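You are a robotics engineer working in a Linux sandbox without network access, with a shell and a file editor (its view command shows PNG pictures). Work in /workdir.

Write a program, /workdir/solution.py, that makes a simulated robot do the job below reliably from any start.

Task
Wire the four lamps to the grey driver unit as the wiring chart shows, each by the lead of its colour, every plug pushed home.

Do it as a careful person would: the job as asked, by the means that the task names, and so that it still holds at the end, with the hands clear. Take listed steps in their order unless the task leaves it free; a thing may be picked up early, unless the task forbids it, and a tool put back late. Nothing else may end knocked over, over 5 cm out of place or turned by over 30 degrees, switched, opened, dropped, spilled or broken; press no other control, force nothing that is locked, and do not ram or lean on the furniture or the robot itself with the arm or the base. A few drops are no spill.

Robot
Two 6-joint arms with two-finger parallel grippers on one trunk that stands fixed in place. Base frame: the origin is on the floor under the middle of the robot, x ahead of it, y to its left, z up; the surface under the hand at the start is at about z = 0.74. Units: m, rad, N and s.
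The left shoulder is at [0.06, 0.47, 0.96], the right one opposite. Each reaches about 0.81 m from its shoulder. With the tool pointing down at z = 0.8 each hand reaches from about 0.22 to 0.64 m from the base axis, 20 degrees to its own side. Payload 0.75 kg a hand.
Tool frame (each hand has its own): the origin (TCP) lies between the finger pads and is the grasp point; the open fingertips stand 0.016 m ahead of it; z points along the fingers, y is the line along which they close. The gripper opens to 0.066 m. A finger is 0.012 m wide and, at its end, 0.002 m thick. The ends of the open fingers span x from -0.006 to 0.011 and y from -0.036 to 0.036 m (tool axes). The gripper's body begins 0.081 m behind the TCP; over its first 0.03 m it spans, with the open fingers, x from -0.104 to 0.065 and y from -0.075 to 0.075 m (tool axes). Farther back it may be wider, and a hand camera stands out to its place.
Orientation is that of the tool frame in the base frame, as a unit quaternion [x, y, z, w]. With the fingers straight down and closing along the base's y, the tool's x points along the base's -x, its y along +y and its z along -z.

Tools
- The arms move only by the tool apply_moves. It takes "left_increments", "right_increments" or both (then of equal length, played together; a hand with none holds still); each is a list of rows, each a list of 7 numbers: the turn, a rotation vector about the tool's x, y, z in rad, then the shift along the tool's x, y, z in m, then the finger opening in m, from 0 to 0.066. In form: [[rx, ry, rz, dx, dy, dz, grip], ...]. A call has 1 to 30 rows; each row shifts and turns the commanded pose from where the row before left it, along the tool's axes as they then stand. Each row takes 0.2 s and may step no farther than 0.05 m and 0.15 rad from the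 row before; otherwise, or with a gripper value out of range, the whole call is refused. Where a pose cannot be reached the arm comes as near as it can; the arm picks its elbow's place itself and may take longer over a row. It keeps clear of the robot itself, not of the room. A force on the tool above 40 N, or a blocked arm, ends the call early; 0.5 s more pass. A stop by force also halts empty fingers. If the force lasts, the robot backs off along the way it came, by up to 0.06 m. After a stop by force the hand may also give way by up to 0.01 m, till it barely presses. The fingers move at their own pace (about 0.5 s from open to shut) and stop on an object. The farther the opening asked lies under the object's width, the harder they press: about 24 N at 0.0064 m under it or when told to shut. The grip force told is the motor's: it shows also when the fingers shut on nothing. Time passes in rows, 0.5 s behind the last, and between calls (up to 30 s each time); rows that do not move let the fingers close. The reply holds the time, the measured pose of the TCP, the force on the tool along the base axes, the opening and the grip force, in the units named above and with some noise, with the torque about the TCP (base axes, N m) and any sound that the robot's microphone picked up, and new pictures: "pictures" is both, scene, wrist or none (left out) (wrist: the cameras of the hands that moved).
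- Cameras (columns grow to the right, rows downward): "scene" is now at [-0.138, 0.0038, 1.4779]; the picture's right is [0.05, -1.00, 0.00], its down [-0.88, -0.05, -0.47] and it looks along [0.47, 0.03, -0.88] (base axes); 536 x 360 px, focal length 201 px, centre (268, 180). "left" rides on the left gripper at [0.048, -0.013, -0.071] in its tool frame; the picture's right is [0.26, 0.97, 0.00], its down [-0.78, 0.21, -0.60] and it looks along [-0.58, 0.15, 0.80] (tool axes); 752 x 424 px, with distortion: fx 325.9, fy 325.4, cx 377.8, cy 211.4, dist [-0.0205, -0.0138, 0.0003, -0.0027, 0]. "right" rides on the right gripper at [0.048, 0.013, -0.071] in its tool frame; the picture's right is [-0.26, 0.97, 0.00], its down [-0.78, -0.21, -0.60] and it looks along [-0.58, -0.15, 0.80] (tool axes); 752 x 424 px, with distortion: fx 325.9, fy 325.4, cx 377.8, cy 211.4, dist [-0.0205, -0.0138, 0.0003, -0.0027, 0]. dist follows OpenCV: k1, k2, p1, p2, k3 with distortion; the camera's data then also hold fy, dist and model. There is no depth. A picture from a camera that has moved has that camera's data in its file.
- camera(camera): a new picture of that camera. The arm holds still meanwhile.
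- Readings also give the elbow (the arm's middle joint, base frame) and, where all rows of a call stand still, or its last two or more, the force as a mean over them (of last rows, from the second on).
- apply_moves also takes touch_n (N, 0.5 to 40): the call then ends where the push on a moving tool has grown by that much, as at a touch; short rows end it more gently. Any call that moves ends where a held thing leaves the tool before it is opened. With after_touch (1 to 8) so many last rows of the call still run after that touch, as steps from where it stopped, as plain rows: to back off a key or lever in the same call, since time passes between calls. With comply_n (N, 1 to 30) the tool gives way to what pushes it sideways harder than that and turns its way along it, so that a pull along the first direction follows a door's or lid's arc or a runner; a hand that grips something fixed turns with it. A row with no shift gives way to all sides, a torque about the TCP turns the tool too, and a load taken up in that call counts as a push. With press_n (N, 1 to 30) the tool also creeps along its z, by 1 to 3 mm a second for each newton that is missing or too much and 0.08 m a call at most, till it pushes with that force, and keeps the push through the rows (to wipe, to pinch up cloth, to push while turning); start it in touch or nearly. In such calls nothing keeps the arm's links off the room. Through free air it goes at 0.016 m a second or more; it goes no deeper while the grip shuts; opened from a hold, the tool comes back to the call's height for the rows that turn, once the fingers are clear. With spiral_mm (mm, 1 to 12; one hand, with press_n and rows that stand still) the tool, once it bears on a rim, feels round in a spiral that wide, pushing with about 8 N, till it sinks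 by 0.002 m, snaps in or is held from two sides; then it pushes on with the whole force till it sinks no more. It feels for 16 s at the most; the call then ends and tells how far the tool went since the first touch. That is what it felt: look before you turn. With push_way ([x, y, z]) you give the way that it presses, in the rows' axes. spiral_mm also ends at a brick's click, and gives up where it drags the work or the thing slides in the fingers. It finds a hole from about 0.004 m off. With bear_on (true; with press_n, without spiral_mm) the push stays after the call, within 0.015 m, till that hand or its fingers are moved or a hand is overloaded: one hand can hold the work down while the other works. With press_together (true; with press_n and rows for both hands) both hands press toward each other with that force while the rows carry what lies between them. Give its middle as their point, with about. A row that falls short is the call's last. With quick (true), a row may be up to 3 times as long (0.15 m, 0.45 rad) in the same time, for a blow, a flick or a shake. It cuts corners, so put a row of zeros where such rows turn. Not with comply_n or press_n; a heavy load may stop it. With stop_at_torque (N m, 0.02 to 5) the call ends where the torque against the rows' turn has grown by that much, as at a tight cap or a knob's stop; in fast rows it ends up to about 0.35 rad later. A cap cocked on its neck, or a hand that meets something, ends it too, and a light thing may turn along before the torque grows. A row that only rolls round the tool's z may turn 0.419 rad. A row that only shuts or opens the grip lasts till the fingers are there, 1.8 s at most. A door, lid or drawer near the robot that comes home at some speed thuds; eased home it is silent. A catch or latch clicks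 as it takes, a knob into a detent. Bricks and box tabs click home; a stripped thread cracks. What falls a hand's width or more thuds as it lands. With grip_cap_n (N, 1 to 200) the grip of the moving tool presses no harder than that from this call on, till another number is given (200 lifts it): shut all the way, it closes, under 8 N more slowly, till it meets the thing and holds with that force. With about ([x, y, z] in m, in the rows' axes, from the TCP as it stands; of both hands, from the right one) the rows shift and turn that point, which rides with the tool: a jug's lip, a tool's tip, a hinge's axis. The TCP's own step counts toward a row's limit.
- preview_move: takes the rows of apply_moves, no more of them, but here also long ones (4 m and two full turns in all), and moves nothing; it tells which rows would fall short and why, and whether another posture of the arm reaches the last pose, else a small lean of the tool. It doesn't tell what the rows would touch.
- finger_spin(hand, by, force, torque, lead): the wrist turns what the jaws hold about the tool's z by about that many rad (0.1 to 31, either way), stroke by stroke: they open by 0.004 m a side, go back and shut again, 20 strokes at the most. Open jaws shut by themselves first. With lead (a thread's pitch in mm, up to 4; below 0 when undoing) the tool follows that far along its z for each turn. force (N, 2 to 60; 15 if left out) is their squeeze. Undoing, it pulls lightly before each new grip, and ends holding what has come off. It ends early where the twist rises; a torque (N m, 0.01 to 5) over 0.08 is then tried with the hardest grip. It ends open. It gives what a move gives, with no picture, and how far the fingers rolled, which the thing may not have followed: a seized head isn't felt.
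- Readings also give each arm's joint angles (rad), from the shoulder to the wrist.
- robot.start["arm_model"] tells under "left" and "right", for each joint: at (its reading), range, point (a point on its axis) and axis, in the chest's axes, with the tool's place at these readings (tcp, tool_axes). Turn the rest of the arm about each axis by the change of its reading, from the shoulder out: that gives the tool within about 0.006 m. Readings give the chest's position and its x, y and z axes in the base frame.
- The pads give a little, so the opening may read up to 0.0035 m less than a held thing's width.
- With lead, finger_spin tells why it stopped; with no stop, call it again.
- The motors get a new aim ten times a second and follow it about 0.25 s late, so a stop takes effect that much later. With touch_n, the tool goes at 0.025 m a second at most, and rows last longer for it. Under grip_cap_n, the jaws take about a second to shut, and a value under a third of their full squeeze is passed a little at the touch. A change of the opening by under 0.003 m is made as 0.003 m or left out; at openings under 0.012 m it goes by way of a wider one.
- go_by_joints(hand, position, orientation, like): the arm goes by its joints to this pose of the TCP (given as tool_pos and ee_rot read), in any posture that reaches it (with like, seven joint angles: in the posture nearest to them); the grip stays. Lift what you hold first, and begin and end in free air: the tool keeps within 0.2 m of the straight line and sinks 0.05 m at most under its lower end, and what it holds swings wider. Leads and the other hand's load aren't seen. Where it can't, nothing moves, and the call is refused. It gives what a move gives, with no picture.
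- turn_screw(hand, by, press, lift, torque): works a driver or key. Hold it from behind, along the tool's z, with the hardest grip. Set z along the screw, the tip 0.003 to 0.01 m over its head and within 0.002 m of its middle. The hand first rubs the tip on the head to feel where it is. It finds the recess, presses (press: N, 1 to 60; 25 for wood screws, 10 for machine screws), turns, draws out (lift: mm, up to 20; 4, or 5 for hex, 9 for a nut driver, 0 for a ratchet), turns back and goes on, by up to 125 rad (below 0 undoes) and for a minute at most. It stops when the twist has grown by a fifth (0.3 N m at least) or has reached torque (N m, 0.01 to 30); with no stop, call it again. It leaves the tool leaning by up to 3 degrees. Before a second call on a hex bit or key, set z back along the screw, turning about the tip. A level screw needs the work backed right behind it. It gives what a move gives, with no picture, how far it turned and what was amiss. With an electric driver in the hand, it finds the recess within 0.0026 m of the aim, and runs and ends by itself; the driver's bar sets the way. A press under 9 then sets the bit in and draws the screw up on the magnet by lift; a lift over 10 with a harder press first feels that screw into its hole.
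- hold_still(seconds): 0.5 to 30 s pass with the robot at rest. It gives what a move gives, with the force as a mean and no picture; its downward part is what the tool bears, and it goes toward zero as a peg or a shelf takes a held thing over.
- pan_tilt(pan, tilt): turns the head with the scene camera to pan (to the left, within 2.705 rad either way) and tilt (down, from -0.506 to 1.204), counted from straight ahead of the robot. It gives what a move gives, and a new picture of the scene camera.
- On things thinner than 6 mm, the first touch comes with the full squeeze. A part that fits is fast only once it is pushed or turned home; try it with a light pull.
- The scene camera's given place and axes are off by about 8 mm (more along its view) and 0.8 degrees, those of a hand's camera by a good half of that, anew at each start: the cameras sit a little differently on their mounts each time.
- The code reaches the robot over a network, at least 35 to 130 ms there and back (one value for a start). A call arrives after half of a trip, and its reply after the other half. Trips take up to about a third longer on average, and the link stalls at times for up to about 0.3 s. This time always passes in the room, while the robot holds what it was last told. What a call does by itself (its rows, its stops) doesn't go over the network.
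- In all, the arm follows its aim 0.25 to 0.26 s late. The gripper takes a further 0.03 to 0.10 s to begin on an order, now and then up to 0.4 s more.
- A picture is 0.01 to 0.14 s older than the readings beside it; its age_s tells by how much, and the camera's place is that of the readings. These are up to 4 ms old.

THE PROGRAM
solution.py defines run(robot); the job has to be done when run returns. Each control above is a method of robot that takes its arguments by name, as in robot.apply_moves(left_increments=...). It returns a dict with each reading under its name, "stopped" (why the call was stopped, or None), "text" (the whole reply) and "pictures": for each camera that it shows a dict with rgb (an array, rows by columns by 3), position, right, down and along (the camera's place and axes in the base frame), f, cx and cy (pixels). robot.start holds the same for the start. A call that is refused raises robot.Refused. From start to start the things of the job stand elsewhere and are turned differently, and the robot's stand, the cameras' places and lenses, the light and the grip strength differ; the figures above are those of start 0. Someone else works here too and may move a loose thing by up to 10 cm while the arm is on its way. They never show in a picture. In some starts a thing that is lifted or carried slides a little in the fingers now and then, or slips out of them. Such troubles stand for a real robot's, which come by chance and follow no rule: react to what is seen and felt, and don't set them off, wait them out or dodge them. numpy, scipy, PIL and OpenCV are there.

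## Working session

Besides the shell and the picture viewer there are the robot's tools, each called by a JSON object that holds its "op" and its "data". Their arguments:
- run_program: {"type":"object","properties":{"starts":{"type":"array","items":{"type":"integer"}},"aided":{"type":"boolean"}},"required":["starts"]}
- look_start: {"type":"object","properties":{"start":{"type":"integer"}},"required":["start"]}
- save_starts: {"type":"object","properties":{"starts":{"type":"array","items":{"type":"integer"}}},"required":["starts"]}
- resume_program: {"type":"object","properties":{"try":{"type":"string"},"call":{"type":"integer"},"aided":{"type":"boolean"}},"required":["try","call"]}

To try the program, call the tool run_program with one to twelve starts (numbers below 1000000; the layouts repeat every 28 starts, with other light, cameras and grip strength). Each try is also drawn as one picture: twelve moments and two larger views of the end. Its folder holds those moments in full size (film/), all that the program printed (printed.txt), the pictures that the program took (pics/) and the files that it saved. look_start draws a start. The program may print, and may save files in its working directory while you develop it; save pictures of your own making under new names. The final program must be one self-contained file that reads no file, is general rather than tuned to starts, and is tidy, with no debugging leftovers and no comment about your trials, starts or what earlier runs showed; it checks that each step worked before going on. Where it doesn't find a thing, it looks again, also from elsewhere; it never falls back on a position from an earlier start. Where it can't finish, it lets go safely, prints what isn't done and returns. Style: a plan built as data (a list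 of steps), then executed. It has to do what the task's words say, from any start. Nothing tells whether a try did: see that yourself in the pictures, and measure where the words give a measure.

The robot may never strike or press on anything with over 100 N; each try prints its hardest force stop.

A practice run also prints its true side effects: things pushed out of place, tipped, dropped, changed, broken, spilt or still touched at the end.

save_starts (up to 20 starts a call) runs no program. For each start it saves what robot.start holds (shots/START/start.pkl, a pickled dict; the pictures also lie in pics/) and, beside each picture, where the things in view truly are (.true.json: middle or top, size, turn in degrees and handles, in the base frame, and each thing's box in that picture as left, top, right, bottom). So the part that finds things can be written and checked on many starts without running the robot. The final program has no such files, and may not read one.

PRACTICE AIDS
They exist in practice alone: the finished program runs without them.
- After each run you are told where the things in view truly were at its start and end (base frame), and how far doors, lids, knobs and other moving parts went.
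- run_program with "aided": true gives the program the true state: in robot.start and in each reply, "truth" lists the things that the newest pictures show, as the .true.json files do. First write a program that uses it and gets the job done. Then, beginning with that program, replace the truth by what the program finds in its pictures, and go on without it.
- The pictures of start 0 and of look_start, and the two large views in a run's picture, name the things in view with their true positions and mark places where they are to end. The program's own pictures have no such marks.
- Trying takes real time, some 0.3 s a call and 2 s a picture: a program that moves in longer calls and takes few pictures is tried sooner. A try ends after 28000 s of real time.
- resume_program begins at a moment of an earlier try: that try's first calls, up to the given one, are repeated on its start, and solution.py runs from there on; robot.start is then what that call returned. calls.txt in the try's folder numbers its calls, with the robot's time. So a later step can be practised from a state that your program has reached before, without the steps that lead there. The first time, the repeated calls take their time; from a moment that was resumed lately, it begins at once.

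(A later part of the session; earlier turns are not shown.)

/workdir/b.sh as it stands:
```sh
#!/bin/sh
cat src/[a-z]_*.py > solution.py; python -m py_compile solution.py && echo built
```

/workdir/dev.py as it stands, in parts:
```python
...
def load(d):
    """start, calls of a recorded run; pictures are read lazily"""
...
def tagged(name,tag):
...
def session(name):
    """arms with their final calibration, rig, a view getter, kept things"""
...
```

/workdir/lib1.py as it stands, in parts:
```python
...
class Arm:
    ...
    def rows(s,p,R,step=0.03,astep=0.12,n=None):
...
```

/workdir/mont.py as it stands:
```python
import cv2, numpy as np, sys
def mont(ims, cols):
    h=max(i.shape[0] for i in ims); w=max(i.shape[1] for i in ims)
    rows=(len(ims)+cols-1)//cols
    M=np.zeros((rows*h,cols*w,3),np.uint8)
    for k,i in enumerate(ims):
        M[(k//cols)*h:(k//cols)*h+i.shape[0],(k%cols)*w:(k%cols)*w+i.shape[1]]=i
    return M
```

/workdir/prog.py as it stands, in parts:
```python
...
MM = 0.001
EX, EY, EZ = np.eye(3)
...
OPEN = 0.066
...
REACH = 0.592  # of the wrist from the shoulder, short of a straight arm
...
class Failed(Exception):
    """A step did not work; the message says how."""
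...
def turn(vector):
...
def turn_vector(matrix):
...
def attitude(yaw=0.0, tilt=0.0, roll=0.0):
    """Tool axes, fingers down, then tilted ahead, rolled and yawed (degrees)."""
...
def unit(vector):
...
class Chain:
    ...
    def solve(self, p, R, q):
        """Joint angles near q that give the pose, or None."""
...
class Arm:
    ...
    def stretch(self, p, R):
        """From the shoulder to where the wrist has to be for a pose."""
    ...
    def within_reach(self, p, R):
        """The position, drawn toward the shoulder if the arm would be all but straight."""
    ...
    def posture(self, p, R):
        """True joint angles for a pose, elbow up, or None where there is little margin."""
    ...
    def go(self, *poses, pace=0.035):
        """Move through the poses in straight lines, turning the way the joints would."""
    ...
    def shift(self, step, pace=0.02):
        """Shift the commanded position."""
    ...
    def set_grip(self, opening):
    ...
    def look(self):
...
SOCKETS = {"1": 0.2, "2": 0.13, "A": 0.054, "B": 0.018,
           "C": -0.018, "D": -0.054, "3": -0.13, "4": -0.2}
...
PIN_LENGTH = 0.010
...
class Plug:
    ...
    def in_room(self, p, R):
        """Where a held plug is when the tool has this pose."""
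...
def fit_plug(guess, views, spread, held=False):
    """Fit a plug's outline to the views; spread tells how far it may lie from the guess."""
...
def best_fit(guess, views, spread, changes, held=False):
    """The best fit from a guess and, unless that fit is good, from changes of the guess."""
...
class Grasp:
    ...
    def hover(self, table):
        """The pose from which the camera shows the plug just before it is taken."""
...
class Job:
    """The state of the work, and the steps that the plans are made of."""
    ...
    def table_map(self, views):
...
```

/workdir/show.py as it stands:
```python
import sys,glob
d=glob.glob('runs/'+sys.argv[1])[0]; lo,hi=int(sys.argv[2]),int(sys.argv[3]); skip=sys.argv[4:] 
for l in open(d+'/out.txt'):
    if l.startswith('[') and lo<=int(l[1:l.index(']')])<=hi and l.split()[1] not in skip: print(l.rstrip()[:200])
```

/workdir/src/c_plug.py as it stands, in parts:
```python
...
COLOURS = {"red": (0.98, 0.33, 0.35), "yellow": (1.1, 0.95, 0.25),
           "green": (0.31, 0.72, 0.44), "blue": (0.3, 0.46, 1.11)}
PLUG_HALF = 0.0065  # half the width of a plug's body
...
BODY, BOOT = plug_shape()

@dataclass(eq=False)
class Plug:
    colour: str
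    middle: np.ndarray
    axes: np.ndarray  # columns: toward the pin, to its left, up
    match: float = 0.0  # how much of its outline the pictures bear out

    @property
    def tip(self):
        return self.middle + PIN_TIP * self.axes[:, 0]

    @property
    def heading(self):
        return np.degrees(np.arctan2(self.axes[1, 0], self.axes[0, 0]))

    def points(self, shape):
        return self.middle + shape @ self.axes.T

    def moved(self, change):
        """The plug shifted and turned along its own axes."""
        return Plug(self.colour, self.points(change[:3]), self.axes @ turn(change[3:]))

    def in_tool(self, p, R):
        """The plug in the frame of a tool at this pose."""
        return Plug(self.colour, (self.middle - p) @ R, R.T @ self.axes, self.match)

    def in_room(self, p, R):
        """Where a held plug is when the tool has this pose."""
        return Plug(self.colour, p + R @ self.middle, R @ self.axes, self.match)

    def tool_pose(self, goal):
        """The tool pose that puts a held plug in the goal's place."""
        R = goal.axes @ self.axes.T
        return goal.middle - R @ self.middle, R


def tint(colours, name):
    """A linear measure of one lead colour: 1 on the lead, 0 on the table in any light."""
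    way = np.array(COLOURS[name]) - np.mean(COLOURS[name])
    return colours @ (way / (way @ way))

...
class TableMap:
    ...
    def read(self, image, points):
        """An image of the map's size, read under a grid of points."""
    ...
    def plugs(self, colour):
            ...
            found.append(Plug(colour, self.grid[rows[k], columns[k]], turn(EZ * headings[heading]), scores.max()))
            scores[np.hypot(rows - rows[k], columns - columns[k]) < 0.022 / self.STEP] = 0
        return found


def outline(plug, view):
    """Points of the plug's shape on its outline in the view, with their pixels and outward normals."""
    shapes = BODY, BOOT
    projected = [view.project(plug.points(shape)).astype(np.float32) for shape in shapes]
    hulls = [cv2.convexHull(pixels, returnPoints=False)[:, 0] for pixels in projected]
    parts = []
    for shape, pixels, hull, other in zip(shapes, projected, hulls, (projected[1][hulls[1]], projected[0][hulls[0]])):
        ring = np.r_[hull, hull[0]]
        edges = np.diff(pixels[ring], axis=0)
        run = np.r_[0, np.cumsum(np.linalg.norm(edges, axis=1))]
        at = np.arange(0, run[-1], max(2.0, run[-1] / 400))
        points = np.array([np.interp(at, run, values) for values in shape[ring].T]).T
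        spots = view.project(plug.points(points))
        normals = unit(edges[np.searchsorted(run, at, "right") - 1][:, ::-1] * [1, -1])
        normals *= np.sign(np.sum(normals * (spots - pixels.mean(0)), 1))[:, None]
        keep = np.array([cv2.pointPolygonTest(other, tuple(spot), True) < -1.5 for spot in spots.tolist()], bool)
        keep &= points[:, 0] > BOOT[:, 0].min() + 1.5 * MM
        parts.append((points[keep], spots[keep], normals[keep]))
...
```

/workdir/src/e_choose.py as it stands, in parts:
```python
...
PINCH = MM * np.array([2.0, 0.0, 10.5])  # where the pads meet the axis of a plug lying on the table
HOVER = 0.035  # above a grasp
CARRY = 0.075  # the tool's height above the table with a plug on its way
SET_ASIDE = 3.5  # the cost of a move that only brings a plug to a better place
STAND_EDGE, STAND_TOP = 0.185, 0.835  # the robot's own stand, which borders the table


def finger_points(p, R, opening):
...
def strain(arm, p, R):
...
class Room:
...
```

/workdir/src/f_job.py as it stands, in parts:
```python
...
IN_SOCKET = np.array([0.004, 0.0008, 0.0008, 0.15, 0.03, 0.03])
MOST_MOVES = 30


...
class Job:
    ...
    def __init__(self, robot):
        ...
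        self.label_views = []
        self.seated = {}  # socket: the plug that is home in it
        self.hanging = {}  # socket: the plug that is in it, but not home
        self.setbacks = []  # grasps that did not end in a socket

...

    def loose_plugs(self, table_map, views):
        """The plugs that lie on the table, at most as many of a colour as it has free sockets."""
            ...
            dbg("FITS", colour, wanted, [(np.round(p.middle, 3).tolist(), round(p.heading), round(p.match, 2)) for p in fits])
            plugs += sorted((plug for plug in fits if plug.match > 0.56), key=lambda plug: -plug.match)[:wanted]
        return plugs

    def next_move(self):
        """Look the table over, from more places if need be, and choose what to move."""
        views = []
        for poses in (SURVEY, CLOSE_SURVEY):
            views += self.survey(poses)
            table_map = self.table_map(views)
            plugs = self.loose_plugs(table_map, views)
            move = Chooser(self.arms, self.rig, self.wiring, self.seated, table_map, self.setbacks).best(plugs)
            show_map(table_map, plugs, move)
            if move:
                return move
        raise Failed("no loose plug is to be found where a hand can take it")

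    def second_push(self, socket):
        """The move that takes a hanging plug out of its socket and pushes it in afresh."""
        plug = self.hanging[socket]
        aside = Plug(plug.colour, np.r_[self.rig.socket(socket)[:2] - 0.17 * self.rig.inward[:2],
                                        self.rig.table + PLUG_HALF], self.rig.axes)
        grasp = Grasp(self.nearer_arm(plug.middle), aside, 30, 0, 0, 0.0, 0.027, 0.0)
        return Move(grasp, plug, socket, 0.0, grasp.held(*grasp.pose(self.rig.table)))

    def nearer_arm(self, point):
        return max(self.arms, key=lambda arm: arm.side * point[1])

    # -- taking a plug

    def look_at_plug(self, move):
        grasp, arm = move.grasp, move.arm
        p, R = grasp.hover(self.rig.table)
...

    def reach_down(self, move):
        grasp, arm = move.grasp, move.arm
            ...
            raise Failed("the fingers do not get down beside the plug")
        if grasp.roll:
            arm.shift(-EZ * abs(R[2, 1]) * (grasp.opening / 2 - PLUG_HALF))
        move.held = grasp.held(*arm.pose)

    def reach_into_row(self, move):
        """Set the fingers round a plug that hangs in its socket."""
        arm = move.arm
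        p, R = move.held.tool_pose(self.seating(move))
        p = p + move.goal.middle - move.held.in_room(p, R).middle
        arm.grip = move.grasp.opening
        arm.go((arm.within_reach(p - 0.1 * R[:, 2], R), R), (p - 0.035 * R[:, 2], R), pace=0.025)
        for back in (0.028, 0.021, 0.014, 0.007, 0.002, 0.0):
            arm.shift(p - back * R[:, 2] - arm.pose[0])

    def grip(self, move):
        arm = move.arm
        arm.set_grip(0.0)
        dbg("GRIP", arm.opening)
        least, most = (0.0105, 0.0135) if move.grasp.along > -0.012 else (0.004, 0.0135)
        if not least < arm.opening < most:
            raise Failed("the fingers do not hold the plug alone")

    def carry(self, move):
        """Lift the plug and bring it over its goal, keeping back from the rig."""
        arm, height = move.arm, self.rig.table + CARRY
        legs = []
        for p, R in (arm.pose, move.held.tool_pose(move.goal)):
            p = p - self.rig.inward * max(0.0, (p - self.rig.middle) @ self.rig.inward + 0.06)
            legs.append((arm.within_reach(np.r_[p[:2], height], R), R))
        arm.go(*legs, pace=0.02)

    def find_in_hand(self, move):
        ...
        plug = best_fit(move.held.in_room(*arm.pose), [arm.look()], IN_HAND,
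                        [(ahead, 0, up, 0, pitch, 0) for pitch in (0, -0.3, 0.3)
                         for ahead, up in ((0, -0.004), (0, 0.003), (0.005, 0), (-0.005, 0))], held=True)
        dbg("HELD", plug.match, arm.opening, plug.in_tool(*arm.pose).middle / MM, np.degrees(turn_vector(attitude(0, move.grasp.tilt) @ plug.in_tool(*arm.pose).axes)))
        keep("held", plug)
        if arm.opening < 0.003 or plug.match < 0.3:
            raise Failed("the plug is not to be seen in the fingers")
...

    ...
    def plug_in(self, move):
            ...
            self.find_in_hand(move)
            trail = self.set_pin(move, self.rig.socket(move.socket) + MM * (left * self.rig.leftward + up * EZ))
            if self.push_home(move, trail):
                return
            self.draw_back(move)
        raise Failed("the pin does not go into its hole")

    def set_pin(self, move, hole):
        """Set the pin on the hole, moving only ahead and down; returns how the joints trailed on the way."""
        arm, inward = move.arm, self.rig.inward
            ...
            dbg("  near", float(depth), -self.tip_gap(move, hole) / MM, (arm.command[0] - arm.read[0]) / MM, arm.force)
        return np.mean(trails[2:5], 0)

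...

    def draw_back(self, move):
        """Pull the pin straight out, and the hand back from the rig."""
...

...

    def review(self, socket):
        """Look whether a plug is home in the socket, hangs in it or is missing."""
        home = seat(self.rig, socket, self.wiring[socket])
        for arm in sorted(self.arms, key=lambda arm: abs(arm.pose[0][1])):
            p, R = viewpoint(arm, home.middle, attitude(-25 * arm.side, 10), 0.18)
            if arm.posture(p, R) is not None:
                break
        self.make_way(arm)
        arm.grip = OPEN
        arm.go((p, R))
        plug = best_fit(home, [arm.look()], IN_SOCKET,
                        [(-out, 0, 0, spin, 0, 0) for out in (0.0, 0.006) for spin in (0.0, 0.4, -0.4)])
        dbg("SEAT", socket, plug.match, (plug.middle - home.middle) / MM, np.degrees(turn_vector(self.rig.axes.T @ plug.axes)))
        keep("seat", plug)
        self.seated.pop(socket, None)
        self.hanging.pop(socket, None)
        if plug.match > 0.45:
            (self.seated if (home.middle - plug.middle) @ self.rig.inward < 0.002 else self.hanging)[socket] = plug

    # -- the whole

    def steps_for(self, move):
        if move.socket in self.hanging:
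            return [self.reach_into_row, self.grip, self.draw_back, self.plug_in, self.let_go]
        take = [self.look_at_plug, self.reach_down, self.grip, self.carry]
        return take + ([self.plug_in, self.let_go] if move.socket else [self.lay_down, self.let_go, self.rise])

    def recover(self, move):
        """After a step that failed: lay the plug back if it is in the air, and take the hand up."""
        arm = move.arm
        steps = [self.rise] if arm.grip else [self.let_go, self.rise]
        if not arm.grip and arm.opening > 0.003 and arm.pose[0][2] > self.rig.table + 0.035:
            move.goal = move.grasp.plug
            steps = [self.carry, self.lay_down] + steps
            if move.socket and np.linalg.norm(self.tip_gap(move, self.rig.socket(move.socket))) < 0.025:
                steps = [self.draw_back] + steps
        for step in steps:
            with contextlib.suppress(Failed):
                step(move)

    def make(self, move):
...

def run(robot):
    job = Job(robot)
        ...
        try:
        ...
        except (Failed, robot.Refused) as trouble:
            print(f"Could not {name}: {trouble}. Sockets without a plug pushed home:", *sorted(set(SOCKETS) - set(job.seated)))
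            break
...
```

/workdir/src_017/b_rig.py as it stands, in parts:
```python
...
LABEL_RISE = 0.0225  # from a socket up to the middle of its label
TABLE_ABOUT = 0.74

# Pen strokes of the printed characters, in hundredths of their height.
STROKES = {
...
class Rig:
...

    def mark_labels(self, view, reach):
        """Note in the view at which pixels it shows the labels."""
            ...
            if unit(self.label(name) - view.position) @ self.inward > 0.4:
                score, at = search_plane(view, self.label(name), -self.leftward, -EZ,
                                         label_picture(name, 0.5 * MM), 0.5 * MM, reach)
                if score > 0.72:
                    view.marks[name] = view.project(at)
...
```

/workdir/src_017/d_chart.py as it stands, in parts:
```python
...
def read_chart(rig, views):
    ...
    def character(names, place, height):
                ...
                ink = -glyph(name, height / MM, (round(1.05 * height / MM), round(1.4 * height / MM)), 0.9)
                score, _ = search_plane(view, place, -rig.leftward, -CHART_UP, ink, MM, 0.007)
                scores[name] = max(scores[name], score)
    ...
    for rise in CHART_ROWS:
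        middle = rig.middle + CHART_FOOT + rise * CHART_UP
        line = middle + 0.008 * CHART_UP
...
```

```bash
cd /workdir && python show.py 019_start37 300 430 FITS down near | grep -v "push" | cut -c1-170; python show.py 019_start37 360 385 FITS down | grep -E "push|near" | cut -c1-170
```

```text
[300] MOVE yellow [ 0.4486 -0.0697  0.7436] -31 right tilt 30 roll 0 twist 0 along 0.0 open 0.027 -> 3 [0.4887 0.0073 0.7787] [12.  0.  0.] cost 0.802 1.369
[302] HOVER 0.706 [ 0.6824  0.1668 -0.0346] -0.731
[309] GRIP 0.012
[311] HELD 0.42 0.012 [ 4.6 -0.3 11.8] [ 0.8719 -0.8396 -0.4126]
[314] HELD 0.901 0.012 [ 4.3  0.1 12.4] [ 0.2 -1.4  0.6]
[314] ENTER [0. 0. 0.] [-15.1   0.    3.3] [11.5 -0.3  0.7] 0.55
[321] PARAM 0.05 0.55 1
[329] HEARD heard: popheard: snap
[331] SEAT 4 0.0 [0. 0. 0.] [0. 0. 0.]
[333] SEAT 3 0.984 [-1.8 -1.9 -0.8] [14.2  0.5  2.9]
[336] SEAT D 0.998 [-0.9059 -0.3515 -0.037 ] [0.8504 0.1458 0.0347]
[338] SEAT B 0.989 [-0.185  -0.5209 -0.0818] [0.8013 0.6331 0.227 ]
[340] SEAT A 0.995 [-0.4407 -0.5544  0.0545] [1.5 0.4 0.8]
[342] SEAT 2 0.966 [-0.5623 -0.6695 -0.133 ] [-3.5  0.4  0.4]
[351] MOVE green [0.4577 0.003  0.745 ] -24 right tilt 30 roll 0 twist 15 along 0.0 open 0.027 -> 4 [ 0.4888 -0.0627  0.7787] [0. 0. 0.] cost 0.828 1.206
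[353] HOVER 0.509 [ 1.1 -0.6 -0. ] -0.337
[361] GRIP 0.012
[363] HELD 0.742 0.012 [ 0.7 -0.1 12.7] [-1.   8.9 -0.7]
[366] HELD 0.671 0.012 [ 0.8 -0.1 12.3] [-1.4  9.7 -1. ]
[366] ENTER [0. 0. 0.] [-22.    3.2   9. ] [0.4362 0.7865 0.6202] 0.5
[373] PARAM 0.2 0.3 0
[381] STOPPED [-1.4  1.1 -0.4]
[382] HELD 0.692 0.012 [ 0.3 -0.4 13.5] [-1.   7.3 -0.8]
[382] NOSNAP 0.8
[384] HELD 0.705 0.012 [ 1.5  0.1 11.2] [-0.6 10.5 -1. ]
[387] HELD 0.646 0.012 [ 0.  -0.4 14. ] [-0.3  7.6 -0. ]
[387] ENTER [0. 0. 0.] [-15.2   2.1   7.5] [ 0.4 -2.9  1.3] 0.499
[394] PARAM 0.2 0.55 0
[404] STOPPED [-0.8 -0.5 -0.4]
[405] HELD 0.674 0.012 [ 0.9 -0.2 12.4] [-0.2  8.1 -0.9]
[405] NOSNAP 0.742
[407] HELD 0.689 0.012 [ 0.8 -0.2 12.7] [ 0.3  8.  -0.5]
[410] HELD 0.679 0.012 [ 1.1 -0.  11.9] [-0.6  9.2 -0.8]
[410] ENTER [ 0.   0.  -1.5] [-17.8   2.5   9.9] [-0.8043  0.8907  0.4176] 0.505
[417] PARAM 0.2 0.3 0
[424] HELD 0.688 0.012 [ 1.  -0.1 12.1] [-1.2  8.8 -0.4]
[424] NOSNAP 1.496
[426] HELD 0.677 0.012 [ 0.6 -0.2 12.9] [-1.   8.6 -0.2]
[429] HELD 0.683 0.012 [ 0.5 -0.3 13.4] [-0.3  7.6 -0.1]
[429] ENTER [0.  0.  1.5] [-18.1   4.9  11.1] [ 0.4598 -0.9163  0.892 ] 0.501
[367]   near -12.0 [-14.3   1.8   0.8] [10.7 -7.6 -4. ] [-6.7 -5.   3.1]
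[368]   near -9.0 [-10.2   2.6   1. ] [ 11.9 -10.1  -4.4] [-7.6 -5.5  2.2]
[369]   near -6.5 [-7.8  2.5 -1. ] [ 13.2 -12.4  -3.3] [-7.2 -4.   3.3]
[370]   near -4.5 [-5.9  2.2 -0.5] [ 14.5 -14.5  -2.8] [-8.3 -3.   2.3]
[371]   near -2.5 [-3.8  2.5  0.5] [ 15.9 -16.9  -3.3] [-9.2 -4.2  2.1]
[372]   near -0.5 [-1.7  2.4  0.8] [ 17.1 -19.1  -4.1] [-7.  -1.8  1.9]
[373]   near 1.5 [-0.7  1.7 -1. ] [ 19.2 -20.7  -3.1] [-10.5  -3.1   3.7]
[374]   push 5.0 [ 1.4  2.8 -0. ] [ 22.2 -23.2  -2.2] [-0.0182  0.2122  0.3672] [-11.9  -5.5   3.6] 0.012
[375]   push 8.0 [ 1.7  2.3 -0.4] [ 29.8 -27.5  -0.6] [-0.3461  0.3059  0.2534] [-16.4  -7.4   4.7] 0.012
[376]   push 11.0 [ 1.8  2.3 -0.4] [ 35.7 -32.2   0.7] [-0.3461  0.3059  0.2534] [-19.5  -6.8   4.1] 0.012
[377]   push 14.0 [ 1.9  2.4 -0.5] [ 41.4 -37.1   2.2] [-0.0555  0.3591  0.1108] [-19.9  -3.7   5.7] 0.012
[378]   push 17.0 [ 1.9  2.3 -0.6] [ 47.2 -42.    3.6] [-0.1632  0.3544  0.072 ] [-25.1  -7.3   7.2] 0.012
[379]   push 20.0 [ 1.9  2.2 -0.8] [ 52.8 -47.    5.1] [ 0.176   0.2254 -0.1713] [-23.5   0.1   6.3] 0.012
[380]   push 23.0 [ 1.9  2.3 -1. ] [ 58.3 -52.    6.6] [-0.0094  0.2154  0.0053] [-25.5   0.3   7.1] 0.012
```

```bash
cd /workdir && cp -r src src_019 && python - <<'E'
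import re
def sub(f,a,b):
    s=open(f).read(); assert s.count(a)==1,(f,a,s.count(a)); open(f,'w').write(s.replace(a,b))
# chart
sub('src/d_chart.py','ink, MM, 0.007)','ink, MM, 0.016)')
sub('src/d_chart.py','middle = rig.middle + CHART_FOOT + rise * CHART_UP','middle = rig.middle + rig.axes @ (CHART_FOOT + rise * CHART_UP)')
# map
sub('src/c_plug.py','''            scores[np.hypot(rows - rows[k], columns - columns[k]) < 0.022 / self.STEP] = 0
        return found
''','''            scores[np.hypot(rows - rows[k], columns - columns[k]) < 0.022 / self.STEP] = 0
        return found

    def cable(self, plug):
        """Places along the cable behind a plug, a centimetre apart, each turned toward the plug."""
        at, heading = plug.points(BOOT[:, 0].min() * EX), np.radians(plug.heading)
        bends = np.radians([0, 8, -8, 16, -16, 24, -24, 32, -32, 40, -40])
        for _ in range(12):
            ways = np.c_[np.cos(heading + bends), np.sin(heading + bends), 0 * bends]
            rays = at - ways[:, None] * np.linspace(0.003, 0.016, 9)[:, None]
            scores = self.read(self.shares[plug.colour], rays).mean(1)
            if scores.max() < 0.3:
                return
            at, heading = at - 0.01 * ways[scores.argmax()], heading + bends[scores.argmax()]
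            yield Plug(plug.colour, at, turn(EZ * heading))

    def middle_of(self, colour):
        """How far ahead the middle of a lead lies."""
        ahead = self.grid[self.shares[colour] > 0.5][:, 0]
        return np.median(ahead) if ahead.size else 0.0
''')
E
python - <<'E'
f='/workdir/src/e_choose.py'; s=open(f).read()
head=s[:s.index('@dataclass(eq=False)\nclass Grasp:')]
head=head.replace('''HOVER = 0.035  # above a grasp
''','''HOVER_OPENING = 0.042  # wide enough to show a plug between the fingers
''').replace('''SET_ASIDE = 3.5  # the cost of a move that only brings a plug to a better place
''','''SET_ASIDE = 3.5  # the cost of a move that only brings a plug to a better place
OUT_OF_TURN = 8.0  # the cost of passing over a lead
SURE = 0.56  # the least match of a plug that is surely there
''')
tail='''@dataclass(eq=False)
class Grasp:
    """A way to take a lying plug; angles in degrees."""
    arm: Arm
    plug: Plug
    spot: np.ndarray  # what the fingers close on, in the plug's frame
    twist: float
    tilt: float
    roll: float
    opening: float
    cost: float

    @property
    def by_body(self):
        return self.spot[0] > -0.012

    @property
    def by_cable(self):
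        return self.spot[0] < -0.025

    def pose(self, table):
        """The tool's pose with the fingertips on the table."""
        R = attitude(self.plug.heading + self.twist, self.tilt, self.roll)
        p = self.plug.points(self.spot) - R @ PINCH
        return p + EZ * (table - finger_points(p, R, self.opening)[:, 2].min()), R

    def approach(self, table):
        """The poses on the way down; from the last the camera shows the plug just before it is taken."""
        p, R = self.pose(table)
        p = p - attitude(self.plug.heading + self.twist, 0, self.roll) @ [-0.02, 0.0, 0.036]
        return (self.arm.within_reach(p + 0.06 * EZ, R), R), (p, R)

    def held(self, p, R, squared=True):
        """The plug in the tool frame; the pads may square it or hold it by two edges."""
        if self.by_cable:
            return self.plug.in_tool(p, R)
        axes = attitude(0, self.tilt, 0 if squared else self.roll).T
        return Plug(self.plug.colour, (self.plug.middle - p) @ R * [1, 0, 1], axes)


@dataclass(eq=False)
class Move:
    """One plug's way to a socket or, with no socket, to a better place on the table."""
    kind: str
    grasp: Grasp
    held: Plug  # in the tool frame
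    goal: Plug
    socket: str = None
    cost: float = 0.0
    trail: np.ndarray = None  # how the joints trail their command as the hand nears the socket

    @property
    def arm(self):
        return self.grasp.arm


class Chooser:
    """Finds the most promising move for the plugs as they lie."""

    def __init__(self, arms, rig, wiring, seated, table_map, setbacks):
        self.arms, self.rig, self.wiring, self.seated = arms, rig, wiring, seated
        self.map, self.setbacks, self.room = table_map, setbacks, Room(rig, seated)
        # One lead is finished before the next, from the rig backward, so that none is pulled from under a wired one.
        self.order = sorted((colour for colour in COLOURS if len(self.anchors(colour)) < 2),
                            key=lambda colour: (-len(self.anchors(colour)), -table_map.middle_of(colour)))

    def anchors(self, colour):
        return [self.rig.socket(name) for name in self.seated if self.wiring[name] == colour]

    def best(self, plugs):
        grasps = sorted((grasp for plug in plugs for grasp in self.grasps(plug)), key=lambda grasp: grasp.cost)
        seats, places, best = {plug: self.seats(plug) for plug in plugs}, {}, None
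        for grasp in grasps:
            if best and grasp.cost >= best.cost:
                break
            arm, (p, R) = grasp.arm, grasp.pose(self.rig.table)
            held, effort = grasp.held(p, R), grasp.cost + 0.5 * strain(arm, p, R)
            goals = [(cost + strain(arm, *held.tool_pose(goal)), socket, goal)
                     for cost, socket, goal in seats[grasp.plug] if grasp.tilt >= 20 and grasp.by_body]
            if not best or effort + SET_ASIDE < best.cost:
                if grasp.plug not in places:
                    places[grasp.plug] = self.places(grasp.plug)
                goals += places[grasp.plug]
            goals = sorted((goal for goal in goals if not best or effort + goal[0] < best.cost), key=lambda goal: goal[0])
            if goals and self.open_to(grasp):
                best = next((Move("plug in" if socket else "set aside", grasp, held, goal, socket, effort + cost)
                             for cost, socket, goal in goals if self.room.delivers(arm, held, socket, goal)), best)
        return best

    def open_to(self, grasp):
        """Whether the hand can come down for a grasp and lift the plug."""
        (p, R), (above, hover) = grasp.pose(self.rig.table), grasp.approach(self.rig.table)
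        return (self.room.allows(grasp.arm, p, R, grasp.opening) and self.room.allows(grasp.arm, *hover, HOVER_OPENING)
                and self.room.allows(grasp.arm, p + 0.06 * EZ, R, grasp.opening) and grasp.arm.posture(*above) is not None)

    def seats(self, plug):
        """The free sockets for a plug, as (cost, socket, goal)."""
        pair = sorted((name for name in self.wiring if self.wiring[name] == plug.colour), key=SOCKETS.get)
        free = [name for name in pair if name not in self.seated]
        untwisted = pair[int(plug.axes[1, 0] > 0)]
        return [(0.6 * (name != untwisted and len(free) > 1) + (spin / 22) ** 2, name,
                 seat(self.rig, name, plug.colour, spin)) for name in free for spin in (0, 12, -12, 24, -24)]

    def places(self, plug):
        """Clear places on the table from which a plug can go straight to a socket."""
        taken = np.max(list(self.map.shares.values()), 0) > 0.5
        room = cv2.distanceTransform((~taken).astype(np.uint8), cv2.DIST_L2, 3) * self.map.STEP
        typical = Plug(plug.colour, PINCH, attitude(0, 30).T)
        able = [arm for arm in self.arms
                if any(self.room.delivers(arm, typical, socket, goal) for _, socket, goal in self.seats(plug))]
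        options = []
        for x, y, heading in itertools.product((0.29, 0.33, 0.37, 0.41), np.arange(-0.24, 0.25, 0.03), range(-90, 91, 30)):
            goal = Plug(plug.colour, np.array([x, self.rig.middle[1] + y, self.rig.table + PLUG_HALF]),
                        turn(EZ * np.radians(heading)))
            way = np.linalg.norm(goal.middle - plug.middle)
            tail = goal.points(BOOT[-1])
            if way < 0.04 or any(np.linalg.norm(tail - anchor) > 0.34 for anchor in self.anchors(plug.colour)):
                continue
            if all(np.linalg.norm(arm.stretch(*typical.tool_pose(goal))) > REACH - 0.036 for arm in able):
                continue
            gap = self.map.read(room, goal.points(np.linspace(-0.02, 0.025, 7)[:, None] * EX)[None]).min()
            swing = np.arccos(np.clip(goal.axes[:, 0] @ plug.axes[:, 0], -1, 1))
            options.append((SET_ASIDE + 50 * max(0.0, 0.03 - gap) + 3 * way + 0.4 * swing, None, goal))
        return options

    def holds(self, plug):
        """Where a plug or its cable may be pinched, as (spot, twist, opening, cost)."""
        if plug.match > SURE:
            for twist, along, opening in itertools.product((0, 15, -15), (0, -5, -9, -19), (27, 21)):
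                cost = abs(twist) / 30 + abs(along) / 18 + 0.4 * (opening < 25) * (1 + abs(twist) / 5)
                yield along * MM * EX, twist, opening * MM, cost
        for piece in list(self.map.cable(plug))[1::2]:
            spot = (piece.middle - plug.middle) @ plug.axes
            if spot[0] < -0.03:
                yield spot, piece.heading - plug.heading, 0.024, 1.2 + 12 * np.linalg.norm(spot)

    def cover(self, colour, middle, heading):
        """Round a place on a lead: the steps ahead and to its left in mm, and how much of other cable lies there."""
        ahead, left = np.meshgrid(np.arange(-25, 26.0), np.arange(-22, 23.0))
        grid = middle + MM * np.stack([ahead, left, 0 * left], -1) @ turn(EZ * np.radians(heading)).T
        return ahead, left, np.max([self.map.read(share, grid) * (np.abs(left) > 12 if name == colour else 1)
                                    for name, share in self.map.shares.items()], 0)

    def grasps(self, plug):
        """The ways to take a plug, each with a cost for its awkwardness and for leads in the fingers' way."""
        _, left, cover = self.cover(plug.colour, plug.middle, plug.heading)
        base = (OUT_OF_TURN * self.order.index(plug.colour) + 1.5 * min(cover[np.abs(left) < 7].sum() / 60, 1)
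                + 2 * abs(plug.middle[1] - self.rig.middle[1]) + 4 * max(0.0, 0.8 - plug.match))
        earlier = [grasp for grasp in self.setbacks if grasp.plug.colour == plug.colour]
        for spot, twist, opening, cost in self.holds(plug):
            ahead, left, cover = self.cover(plug.colour, plug.points(spot), plug.heading + twist)
            swept = np.clip((13 - np.abs(ahead)) / 6, 0, 1) * np.clip((opening / MM / 2 + 7 - np.abs(left)) / 5, 0, 1)
            cost += base + 2.5 * min((cover * swept).sum() / 60, 2)
            for arm, tilt, roll in itertools.product(self.arms, (30, 20, 10, 0), (0, 12, -12, 24, -24)):
                grasp = Grasp(arm, plug, spot, twist, tilt, roll, opening, cost + (30 - tilt) / 40 + (roll / 16) ** 2)
                grasp.cost += sum(self.likeness(grasp, other) for other in earlier)
                if not (grasp.by_cable and abs(roll) > 12):
                    yield grasp

    @staticmethod
    def likeness(grasp, other):
        """The cost of repeating a grasp that came to nothing."""
        if np.linalg.norm(grasp.plug.middle - other.plug.middle) > 0.02:
            return 0.2
        apart = np.linalg.norm(grasp.spot - other.spot)
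        return (0.4 + 0.5 * (apart < 0.02) + 0.5 * (apart < 0.006) + 0.3 * (grasp.twist == other.twist)
                + 0.3 * (grasp.tilt == other.tilt and grasp.roll == other.roll))
'''
open(f,'w').write(head+tail)
E
```

```text
(no output)
```

```bash
cd /workdir && python - <<'E'
f='src/f_job.py'; s=open(f).read()
def sub(a,b):
    global s
    assert s.count(a)==1,(a,s.count(a)); s=s.replace(a,b)
def between(a,b,new):
    global s
    i,j=s.index(a),s.index(b); assert i<j; s=s[:i]+new+s[j:]
sub('''MOST_MOVES = 30
''','''MOST_MOVES = 36
EMPTY = 0.001  # an opening under which the shut fingers hold nothing
''')
sub('''        self.seated = {}  # socket: the plug that is home in it
        self.hanging = {}  # socket: the plug that is in it, but not home
''','''        self.seated = {}  # socket: the plug that is in it
        self.pushed_again = []  # sockets, once for each further push
''')
sub('''    def loose_plugs(self, table_map, views):''','''    def loose_plugs(self, table_map, views, least_match):''')
sub('''if plug.match > 0.56), key''','''if plug.match > least_match), key''')
between('''    def next_move(self):''','''    # -- taking a plug''','''    def next_move(self):
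        """Look the table over, from more places if need be, and choose what to move."""
        views = []
        for poses, least_match in ((SURVEY, SURE), (CLOSE_SURVEY, 0.3)):
            views += self.survey(poses)
            table_map = self.table_map(views)
            plugs = self.loose_plugs(table_map, views, least_match)
            move = Chooser(self.arms, self.rig, self.wiring, self.seated, table_map, self.setbacks).best(plugs)
            show_map(table_map, plugs, move)
            if move and move.cost < OUT_OF_TURN:
                break
        if not move:
            raise Failed("no loose plug is to be found where a hand can take it")
        return move

    def further_push(self, socket):
        """The move for a plug that is not quite home: a press or, after that, out and in afresh."""
        tries = self.pushed_again.count(socket)
        kind = "press" if not tries and self.gap(socket) < 0.0045 else "plug in afresh"
        self.pushed_again.append(socket)
        plug = self.seated.pop(socket)
        arm = max(self.arms, key=lambda arm: arm.side * plug.middle[1])
        aside = Plug(plug.colour, np.r_[self.rig.socket(socket)[:2] - 0.17 * self.rig.inward[:2],
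                                        self.rig.table + PLUG_HALF], self.rig.axes)
        grasp = Grasp(arm, aside, (0, 0, -6, 3)[tries % 4] * MM * EX, 0, 30, 0, 0.027, 0.0)
        return Move(kind, grasp, grasp.held(*grasp.pose(self.rig.table)), plug, socket)

''')
between('''    def look_at_plug(self, move):''','''    def reach_down(self, move):''','''    def hover(self, move):
        move.arm.grip = HOVER_OPENING
        move.arm.go(*move.grasp.approach(self.rig.table))

    def look_at_plug(self, move):
        grasp = move.grasp
        if grasp.by_cable:
            return
        plug = fit_plug(grasp.plug, [move.arm.look()], LYING * [1, 1, 0.4, 1, 1, 0.7])
        dbg("HOVER", plug.match, (plug.middle - grasp.plug.middle) / MM, plug.heading - grasp.plug.heading)
        keep("hover", plug)
        if plug.match < 0.45:
            raise Failed("the plug is not where it was seen")
        grasp.plug = plug

''')
sub('''        move.held = grasp.held(*arm.pose)

''','''
''')
sub('''        if grasp.roll:
            arm.shift(-EZ * abs(R[2, 1]) * (grasp.opening / 2 - PLUG_HALF))
''','''        move.held = grasp.held(*arm.pose)
        if grasp.roll:
            arm.shift(-EZ * abs(R[2, 1]) * (grasp.opening / 2 - PLUG_HALF * grasp.by_body))
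''')
between('''    def reach_into_row(self, move):''','''    def carry(self, move):''','''    def reach_into_row(self, move):
        """Set the fingers round a plug that is in its socket, coming from above and behind."""
        arm = move.arm
        p, R = move.held.tool_pose(self.seating(move))
        p = p + move.goal.middle - move.held.in_room(p, R).middle
        arm.grip = move.grasp.opening
        arm.go((arm.within_reach(p - 0.1 * R[:, 2], R), R), (p - 0.035 * R[:, 2], R), pace=0.025)
        trails = []
        for up, back in ((26, 4), (18, 6), (10, 7), (4, 7), (1, 6), (0, 4), (0, 2), (0, 0)):
            arm.shift(p - MM * (up * R[:, 2] + back * self.rig.inward) - arm.pose[0])
            trails.append(arm.trail)
            dbg("  row", (arm.pose[0] - p) / MM, arm.lag / MM, arm.force)
        move.trail = np.mean(trails[-3:], 0)

    def grip(self, move):
        grasp, arm = move.grasp, move.arm
        arm.set_grip(0.0)
        dbg("GRIP", arm.opening / MM)
        least, most = (EMPTY, 0.0075) if grasp.by_cable else (0.0105 if grasp.by_body else 0.004, 0.015)
        if not least < arm.opening < most:
            raise Failed("the fingers do not hold the plug alone")
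        if arm.opening > 0.013:
            move.held.axes = grasp.held(*arm.pose, squared=False).axes

''')
sub('''                        [(ahead, 0, up, 0, pitch, 0) for pitch in (0, -0.3, 0.3)
''','''                        [(0, 0, 0, spin, 0, 0) for spin in (0.35, -0.35)] +
                        [(ahead, 0, up, 0, pitch, 0) for pitch in (0, -0.3, 0.3)
''')
sub('''        if arm.opening < 0.003 or plug.match < 0.3:''','''        if arm.opening < EMPTY or plug.match < 0.3:''')
sub('''            trail = self.set_pin(move, self.rig.socket(move.socket) + MM * (left * self.rig.leftward + up * EZ))
            if self.push_home(move, trail):
                return
''','''            self.set_pin(move, self.rig.socket(move.socket) + MM * (left * self.rig.leftward + up * EZ))
            if self.push(move, 35):
                return
            self.find_in_hand(move)
            dbg("NOSNAP", self.depth(move) / MM)
            if self.depth(move) > PIN_LENGTH - 0.0012:
                return
''')
sub('''"""Set the pin on the hole, moving only ahead and down; returns how the joints trailed on the way."""''','''"""Set the pin on the hole, moving only ahead and down."""''')
between('''        return np.mean(trails[2:5], 0)''','''    def draw_back(self, move):''','''        move.trail = np.mean(trails[2:5], 0)

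    def push(self, move, most):
        """Push along the pin, harder and harder; tells whether the plug was heard to snap in."""
        arm, inward = move.arm, self.rig.inward
        p, R = arm.read
        way = inward + 0.25 * unit(arm.stretch(*arm.pose) * [1, 1, 0])
        way = way / (way @ inward) - 0.25 * EZ
        snaps = arm.heard.count("snap")

        def bear(force):
            on_line = arm.chain.solve(p + inward * ((arm.read[0] - p) @ inward), R, arm.q)
            arm.bear(arm.q if on_line is None else on_line, move.trail, force * way)
            dbg("  push", float(force), -self.tip_gap(move, self.rig.socket(move.socket)) / MM, (arm.command[0] - arm.read[0]) / MM, np.degrees(turn_vector(arm.read[1] @ R.T)), arm.force, arm.opening, arm.heard)

        try:
            for force in range(5, most + 1, 3):
                bear(force)
                missed = force > 15 and self.depth(move) < 0.0018
                if (missed or arm.heard.count("snap") > snaps or self.depth(move) > 0.014
                        or np.linalg.norm(arm.force) > 36.5):
                    break
            bear(0)
        except Failed:
            dbg("STOPPED", arm.force)
            if arm.opening < EMPTY:
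                raise
        return arm.heard.count("snap") > snaps

    def press(self, move):
        self.push(move, 23)

''')
between('''    def review(self, socket):''','''def run(robot):''','''    def review(self, socket):
        """Look whether a socket has its plug, and measure the plug against the socket's label."""
        home, label = seat(self.rig, socket, self.wiring[socket]), self.rig.label(socket)
        for arm in sorted(self.arms, key=lambda arm: abs(arm.pose[0][1])):
            p, R = viewpoint(arm, home.middle, attitude(-25 * arm.side, 10), 0.18)
            if arm.posture(p, R) is not None:
                break
        self.make_way(arm)
        arm.grip = OPEN
        arm.go((p, R))
        view = arm.look()
        score, seen = self.rig.find_label(view, socket, 0.008)
        if score > LEGIBLE:
            view.position = view.position + label - seen
        plug = best_fit(home, [view], IN_SOCKET,
                        [(-out, 0, 0, spin, 0, 0) for out in (0.0, 0.006) for spin in (0.0, 0.4, -0.4)])
        dbg("SEAT", socket, plug.match, (plug.middle - home.middle) / MM, np.degrees(turn_vector(self.rig.axes.T @ plug.axes)))
        keep("seat", plug)
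        self.seated.pop(socket, None)
        if plug.match > 0.45:
            self.seated[socket] = plug

    def gap(self, socket):
        """How far the plug in a socket stands out."""
        return (seat(self.rig, socket, None).middle - self.seated[socket].middle) @ self.rig.inward

    def standing_out(self):
        """The sockets whose plug needs a further push; a slight gap waits till no more leads tug at it."""
        all_in = len(self.seated) == len(SOCKETS)
        return [socket for socket in SOCKETS if socket in self.seated
                and self.gap(socket) > (0.0011 if all_in and socket not in self.pushed_again else 0.002)]

    def unfinished(self):
        return sorted({*SOCKETS} - {*self.seated} | {*self.standing_out()})

    # -- the whole

    def steps_for(self, move):
        take = [self.hover, self.look_at_plug, self.reach_down, self.grip, self.carry]
        return {"plug in": take + [self.plug_in, self.let_go],
                "set aside": take + [self.lay_down, self.let_go, self.rise],
                "press": [self.reach_into_row, self.grip, self.press, self.let_go],
                "plug in afresh": [self.reach_into_row, self.grip, self.draw_back, self.plug_in, self.let_go],
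                }[move.kind]

    def recover(self, move):
        """After a step that failed: lay the plug back if it is in the air, and take the hand up."""
        arm = move.arm
        steps = [self.rise] if arm.grip else [self.let_go, self.rise]
        if not arm.grip and arm.opening > EMPTY and arm.pose[0][2] > self.rig.table + 0.035 and self.in_hand:
            move.goal = move.grasp.plug
            steps = [self.carry, self.lay_down] + steps
            if move.socket and np.linalg.norm(self.tip_gap(move, self.rig.socket(move.socket))) < 0.025:
                steps = [self.draw_back] + steps
        for step in steps:
            with contextlib.suppress(Failed):
                step(move)

    def make(self, move):
        """Carry out one move and see what came of it."""
        arm = move.arm
        g = move.grasp; dbg("MOVE", g.plug.colour, g.plug.middle, round(g.plug.heading), g.arm.name, "tilt", g.tilt, "roll", g.roll, "twist", round(g.twist), "along", round(g.spot[0], 3), "open", g.opening, "->", move.socket, move.goal.middle, np.degrees(turn_vector(move.goal.axes)).round(), move.kind.replace(" ", "_"), "cost", g.cost, move.cost)
        self.make_way(arm)
        arm.heard, done, touched = "", [], []
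        try:
            for step in self.steps_for(move):
                if step in (self.plug_in, self.reach_into_row):
                    touched = [move.socket]
                step(move)
                done.append(step)
        except Failed as trouble:
            dbg("FAILED", trouble)
            self.recover(move, lifted=self.carry in done or self.draw_back in done or step == self.carry)
        dbg("HEARD", arm.heard)
        pops = arm.heard.count("pop") - (move.kind == "plug in afresh")
        for socket in sorted({*touched, *(self.seated if pops > 0 else ())}, key=SOCKETS.get):
            self.review(socket)
        if move.socket not in self.seated:
            self.setbacks.append(move.grasp)

    def wire(self):
        for _ in range(MOST_MOVES):
            if not self.unfinished():
                for socket in SOCKETS:
                    self.review(socket)
                if not self.unfinished():
                    return
            out = self.standing_out()
            self.make(self.further_push(out[0]) if out else self.next_move())
        raise Failed("too many moves came to nothing")


''')
sub('''    def recover(self, move):''','''    def recover(self, move, lifted):''')
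sub('''        if not arm.grip and arm.opening > EMPTY and arm.pose[0][2] > self.rig.table + 0.035 and self.in_hand:''','''        if lifted and not arm.grip and arm.opening > EMPTY and arm.pose[0][2] > self.rig.table + 0.025:''')
sub('''*sorted(set(SOCKETS) - set(job.seated)))''','''*job.unfinished())''')
open(f,'w').write(s)
f='src/b_rig.py'; s=open(f).read()
sub('''TABLE_ABOUT = 0.74
''','''TABLE_ABOUT = 0.74
LEGIBLE = 0.72  # the least score of a label that is found
''')
sub('''    def mark_labels(self, view, reach):''','''    def find_label(self, view, name, reach):
        """Score and seeming place of a label in a view."""
        return search_plane(view, self.label(name), -self.leftward, -EZ, label_picture(name, 0.5 * MM), 0.5 * MM, reach)

    def mark_labels(self, view, reach):''')
sub('''                score, at = search_plane(view, self.label(name), -self.leftward, -EZ,
                                         label_picture(name, 0.5 * MM), 0.5 * MM, reach)
                if score > 0.72:''','''                score, at = self.find_label(view, name, reach)
                if score > LEGIBLE:''')
open(f,'w').write(s)
E
./b.sh; cat t15.py
```

```text
built
from dev import *
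import time
for name in RUNS:
    A,V,rig=calibrated(name)
    d,start,rec=load(name)
    job=Job(types.SimpleNamespace(start=start)); job.arms=list(A.values()); job.rig=rig
    vs=[v for v in V.values() if v.marks]
    for a in A.values(): a.table_colour=table_colour([v for v in vs if v.arm is a],rig)
    job.wiring={'A': 'red', '2': 'red', 'B': 'yellow', '3': 'yellow', 'C': 'blue', '1': 'blue', 'D': 'green', '4': 'green'}
    views=[V[k] for k,_ in tagged(name,'survey')]
    t=time.time(); m=job.table_map(views); plugs=job.loose_plugs(m,views); print(name,rig.middle,time.time()-t)
    for p in plugs:
        t=time.time(); move=Chooser(job.arms,rig,job.wiring,{},m,[]).best([p])
        if not move: print(p.colour,p.middle,'none',time.time()-t); continue
        g=move.grasp; print(g.plug.colour, g.plug.middle, round(g.plug.heading), g.arm.name, "tilt", g.tilt, "roll", g.roll, "twist", g.twist, "along", g.along, "open", g.opening, "->", move.socket, move.goal.middle, np.degrees(turn_vector(move.goal.axes)).round(), "cost %.2f %.2f  %.1fs"%(g.cost, move.cost,time.time()-t))
    for a in A.values():
        print(a.name,[a.posture(*mirrored(a,*p)) is not None for p in (PARKED,)+FIRST_LOOKS+SURVEY+CLOSE_SURVEY],[a.posture(*viewpoint(a,seat(rig,s,'red').middle,attitude(-25*a.side,10),0.18)) is not None for s in SOCKETS])
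```

```bash
cd /workdir && cat > t31.py <<'E'
from dev import *
import time
from multiprocessing import Pool
prog.dbg=lambda *a:None
W={'A':'red','2':'red','B':'yellow','3':'yellow','C':'blue','1':'blue','D':'green','4':'green'}
def state(name,k):
    """job and views at the survey that ended at call k"""
    A,rig,view,kept=session(name); d,start,rec=load(name)
    job=Job(types.SimpleNamespace(start=start)); job.arms=list(A.values()); job.rig=rig; job.wiring=W
    seats=dict(tagged(name,' SEAT ')); last=max([kk for kk,t,x in kept if kk<k and t in('cal','seat','held','hover')])
    for kk,t,x in kept:
        if t=='seat' and kk<k:
            s=seats[kk].split()[2]; job.seated.pop(s,None)
            if x.match>0.45: job.seated[s]=x
    return job,[view(i+1) for i in range(last,k) if rec[i][2]['pictures']]
def say(move):
    if not move: return 'none'
    g=move.grasp
    return f"{g.plug.colour} {g.plug.middle[:2]} {g.plug.heading:.0f} {g.arm.name} t{g.tilt} r{g.roll} w{g.twist:.0f} spot{(g.spot*1e3).round()} -> {move.socket} {move.goal.middle[:2]} {move.goal.heading:.0f} cost {g.cost:.1f} {move.cost:.1f}"
def one(a):
    name,k=a
    job,views=state(name,k); t=time.time(); m=job.table_map(views); plugs=job.loose_plugs(m,views,SURE)
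    ch=Chooser(job.arms,job.rig,W,job.seated,m,[]); move=ch.best(plugs); t=time.time()-t
    other=[p for p in plugs if move and p.colour==move.grasp.plug.colour and p is not move.grasp.plug]
    return f"{name[-2:]} {k} {''.join(c[0] for c in ch.order)} {say(move)} {t:.1f}s"+(''.join(f"\n        other: {say(ch.best([p]))}" for p in other))
if __name__=='__main__':
    jobs=[(d[5:],tagged(d[5:],' FITS ')[0][0]) for d in sorted(glob.glob('runs/01[89]*')) if tagged(d[5:],' FITS ')]+[('019_start38',tagged('019_start38',' FITS ')[-1][0])]
    for l in Pool(2).map(one,jobs): print(l)
E
python t31.py
```

```text
28 63 ygbr yellow [ 0.392 -0.078] -100 left t30 r0 w0 spot[0. 0. 0.] -> B [0.487 0.057] 0 cost 0.2 1.2 2.6s
        other: yellow [0.464 0.299] 79 left t20 r-24 w0 spot[0. 0. 0.] -> B [0.487 0.057] 0 cost 3.0 3.2
29 63 ygrb yellow [ 0.383 -0.146] -103 right t30 r0 w0 spot[0. 0. 0.] -> 3 [ 0.491 -0.192] 1 cost 0.2 0.3 2.3s
        other: yellow [0.473 0.228] 76 left t20 r-12 w15 spot[0. 0. 0.] -> B [ 0.49  -0.044] 1 cost 2.0 3.6
30 59 yrgb yellow [ 0.363 -0.137] -100 right t30 r0 w0 spot[0. 0. 0.] -> 3 [ 0.487 -0.044] 0 cost 0.4 0.6 2.2s
        other: yellow [0.441 0.232] 91 left t30 r-12 w-15 spot[0. 0. 0.] -> B [0.487 0.104] 0 cost 1.4 1.4
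31 63 ybgr yellow [ 0.421 -0.205] -94 right t30 r12 w0 spot[0. 0. 0.] -> 3 [ 0.486 -0.1  ] -0 cost 1.0 1.0 2.9s
        other: yellow [0.455 0.177] 84 left t30 r-12 w-15 spot[-5. -0. -0.] -> B [0.487 0.048] -0 cost 1.6 1.7
32 63 yrgb yellow [ 0.444 -0.062] -92 left t30 r12 w0 spot[0. 0. 0.] -> B [0.488 0.052] -0 cost 0.8 1.5 2.2s
        other: yellow [0.457 0.322] 88 left t20 r-12 w0 spot[0. 0. 0.] -> B [0.488 0.052] -0 cost 1.6 1.8
33 63 ygrb yellow [0.452 0.154] 88 left t30 r-12 w0 spot[-5. -0. -0.] -> B [0.49 0.05] -0 cost 1.7 1.9 2.6s
        other: yellow [ 0.447 -0.232] -91 right t30 r24 w15 spot[0. 0. 0.] -> 3 [ 0.49  -0.098] -0 cost 3.3 3.3
34 63 ygrb yellow [0.371 0.18 ] 87 left t30 r0 w0 spot[0. 0. 0.] -> B [0.487 0.057] 1 cost 0.3 0.3 2.4s
        other: yellow [ 0.331 -0.204] -95 right t30 r0 w0 spot[0. 0. 0.] -> 3 [ 0.489 -0.091] 1 cost 0.5 0.5
35 57 ygrb yellow [ 0.438 -0.122] -86 right t30 r12 w15 spot[0. 0. 0.] -> 3 [0.483 0.011] 0 cost 1.6 2.1 3.0s
        other: yellow [0.411 0.263] 93 left t30 r0 w-15 spot[-9. -0. -0.] -> B [0.482 0.159] 0 cost 3.1 3.1
36 63 yrbg yellow [0.443 0.166] 96 left t30 r-12 w-15 spot[0. 0. 0.] -> B [0.486 0.055] 0 cost 1.3 1.3 2.7s
        other: yellow [ 0.487 -0.215] -83 right t20 r24 w0 spot[0. 0. 0.] -> 3 [ 0.488 -0.093] 0 cost 3.0 3.0
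37 57 ygrb yellow [ 0.447 -0.07 ] -90 left t30 r24 w0 spot[0. 0. 0.] -> 3 [0.489 0.007] 0 cost 2.7 3.1 4.4s
        other: yellow [0.449 0.316] 89 left t20 r-24 w-15 spot[0. 0. 0.] -> B [0.488 0.155] 0 cost 3.4 3.4
38 63 ygrb yellow [0.405 0.137] 89 left t30 r0 w0 spot[0. 0. 0.] -> B [0.485 0.052] -0 cost 0.2 0.4 2.8s
        other: yellow [ 0.401 -0.249] -90 right t30 r0 w0 spot[0. 0. 0.] -> 3 [ 0.484 -0.096] -0 cost 0.6 0.6
39 63 ygrb yellow [0.385 0.319] 90 left t30 r0 w0 spot[0. 0. 0.] -> B [0.485 0.052] 0 cost 0.6 0.6 2.4s
        other: yellow [ 0.387 -0.067] -90 left t30 r0 w0 spot[-9. -0. -0.] -> B [0.485 0.052] 0 cost 1.8 2.5
40 63 ygrb yellow [ 0.372 -0.04 ] -108 left t30 r0 w0 spot[0. 0. 0.] -> B [0.483 0.055] 0 cost 0.7 1.4 2.6s
        other: yellow [0.489 0.324] 72 left t20 r-24 w0 spot[0. 0. 0.] -> B [0.483 0.055] 0 cost 3.5 3.7
41 63 ygbr yellow [ 0.426 -0.279] -92 right t30 r0 w0 spot[0. 0. 0.] -> 3 [ 0.485 -0.092] 0 cost 0.6 0.6 2.4s
        other: yellow [0.444 0.107] 87 left t20 r-12 w0 spot[0. 0. 0.] -> B [0.484 0.056] 0 cost 1.0 1.2
42 63 yrgb yellow [0.439 0.092] 97 right t30 r-12 w0 spot[0. 0. 0.] -> B [0.494 0.001] -0 cost 0.8 1.7 1.9s
        other: yellow [ 0.489 -0.29 ] -82 right t20 r24 w0 spot[-5. -0. -0.] -> 3 [ 0.494 -0.147] -0 cost 3.5 3.5
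43 63 yrgb yellow [ 0.42  -0.207] -90 right t30 r12 w0 spot[0. 0. 0.] -> 3 [ 0.482 -0.197] -0 cost 1.1 1.1 2.8s
        other: yellow [0.423 0.179] 89 left t30 r-12 w0 spot[0. 0. 0.] -> B [ 0.482 -0.049] -0 cost 1.1 2.2
44 63 gyrb green [ 0.434 -0.193] -92 right t30 r12 w15 spot[0. 0. 0.] -> 4 [ 0.487 -0.218] -0 cost 1.4 1.4 2.7s
        other: green [0.456 0.19 ] 86 left t30 r-24 w-15 spot[0. 0. 0.] -> D [ 0.487 -0.072] -0 cost 3.2 4.9
45 63 ygrb yellow [ 0.417 -0.113] -99 right t20 r12 w0 spot[0. 0. 0.] -> 3 [ 0.498 -0.141] 0 cost 1.0 1.1 2.0s
        other: yellow [0.477 0.267] 81 left t30 r-24 w-15 spot[0. 0. 0.] -> B [0.497 0.007] 0 cost 3.7 4.1
46 63 ygrb yellow [ 0.4 -0.2] -97 right t30 r0 w0 spot[-5. -0. -0.] -> 3 [ 0.494 -0.194] 0 cost 0.6 0.6 2.2s
        other: yellow [0.453 0.182] 81 left t30 r-12 w-15 spot[0. 0. 0.] -> B [ 0.494 -0.046] 0 cost 1.6 3.0
38 368 r red [0.191 0.273] 110 left t30 r12 w8 spot[-139.  -30.   -2.] -> None [0.29  0.274] 90 cost 3.9 7.9 3.5s
```

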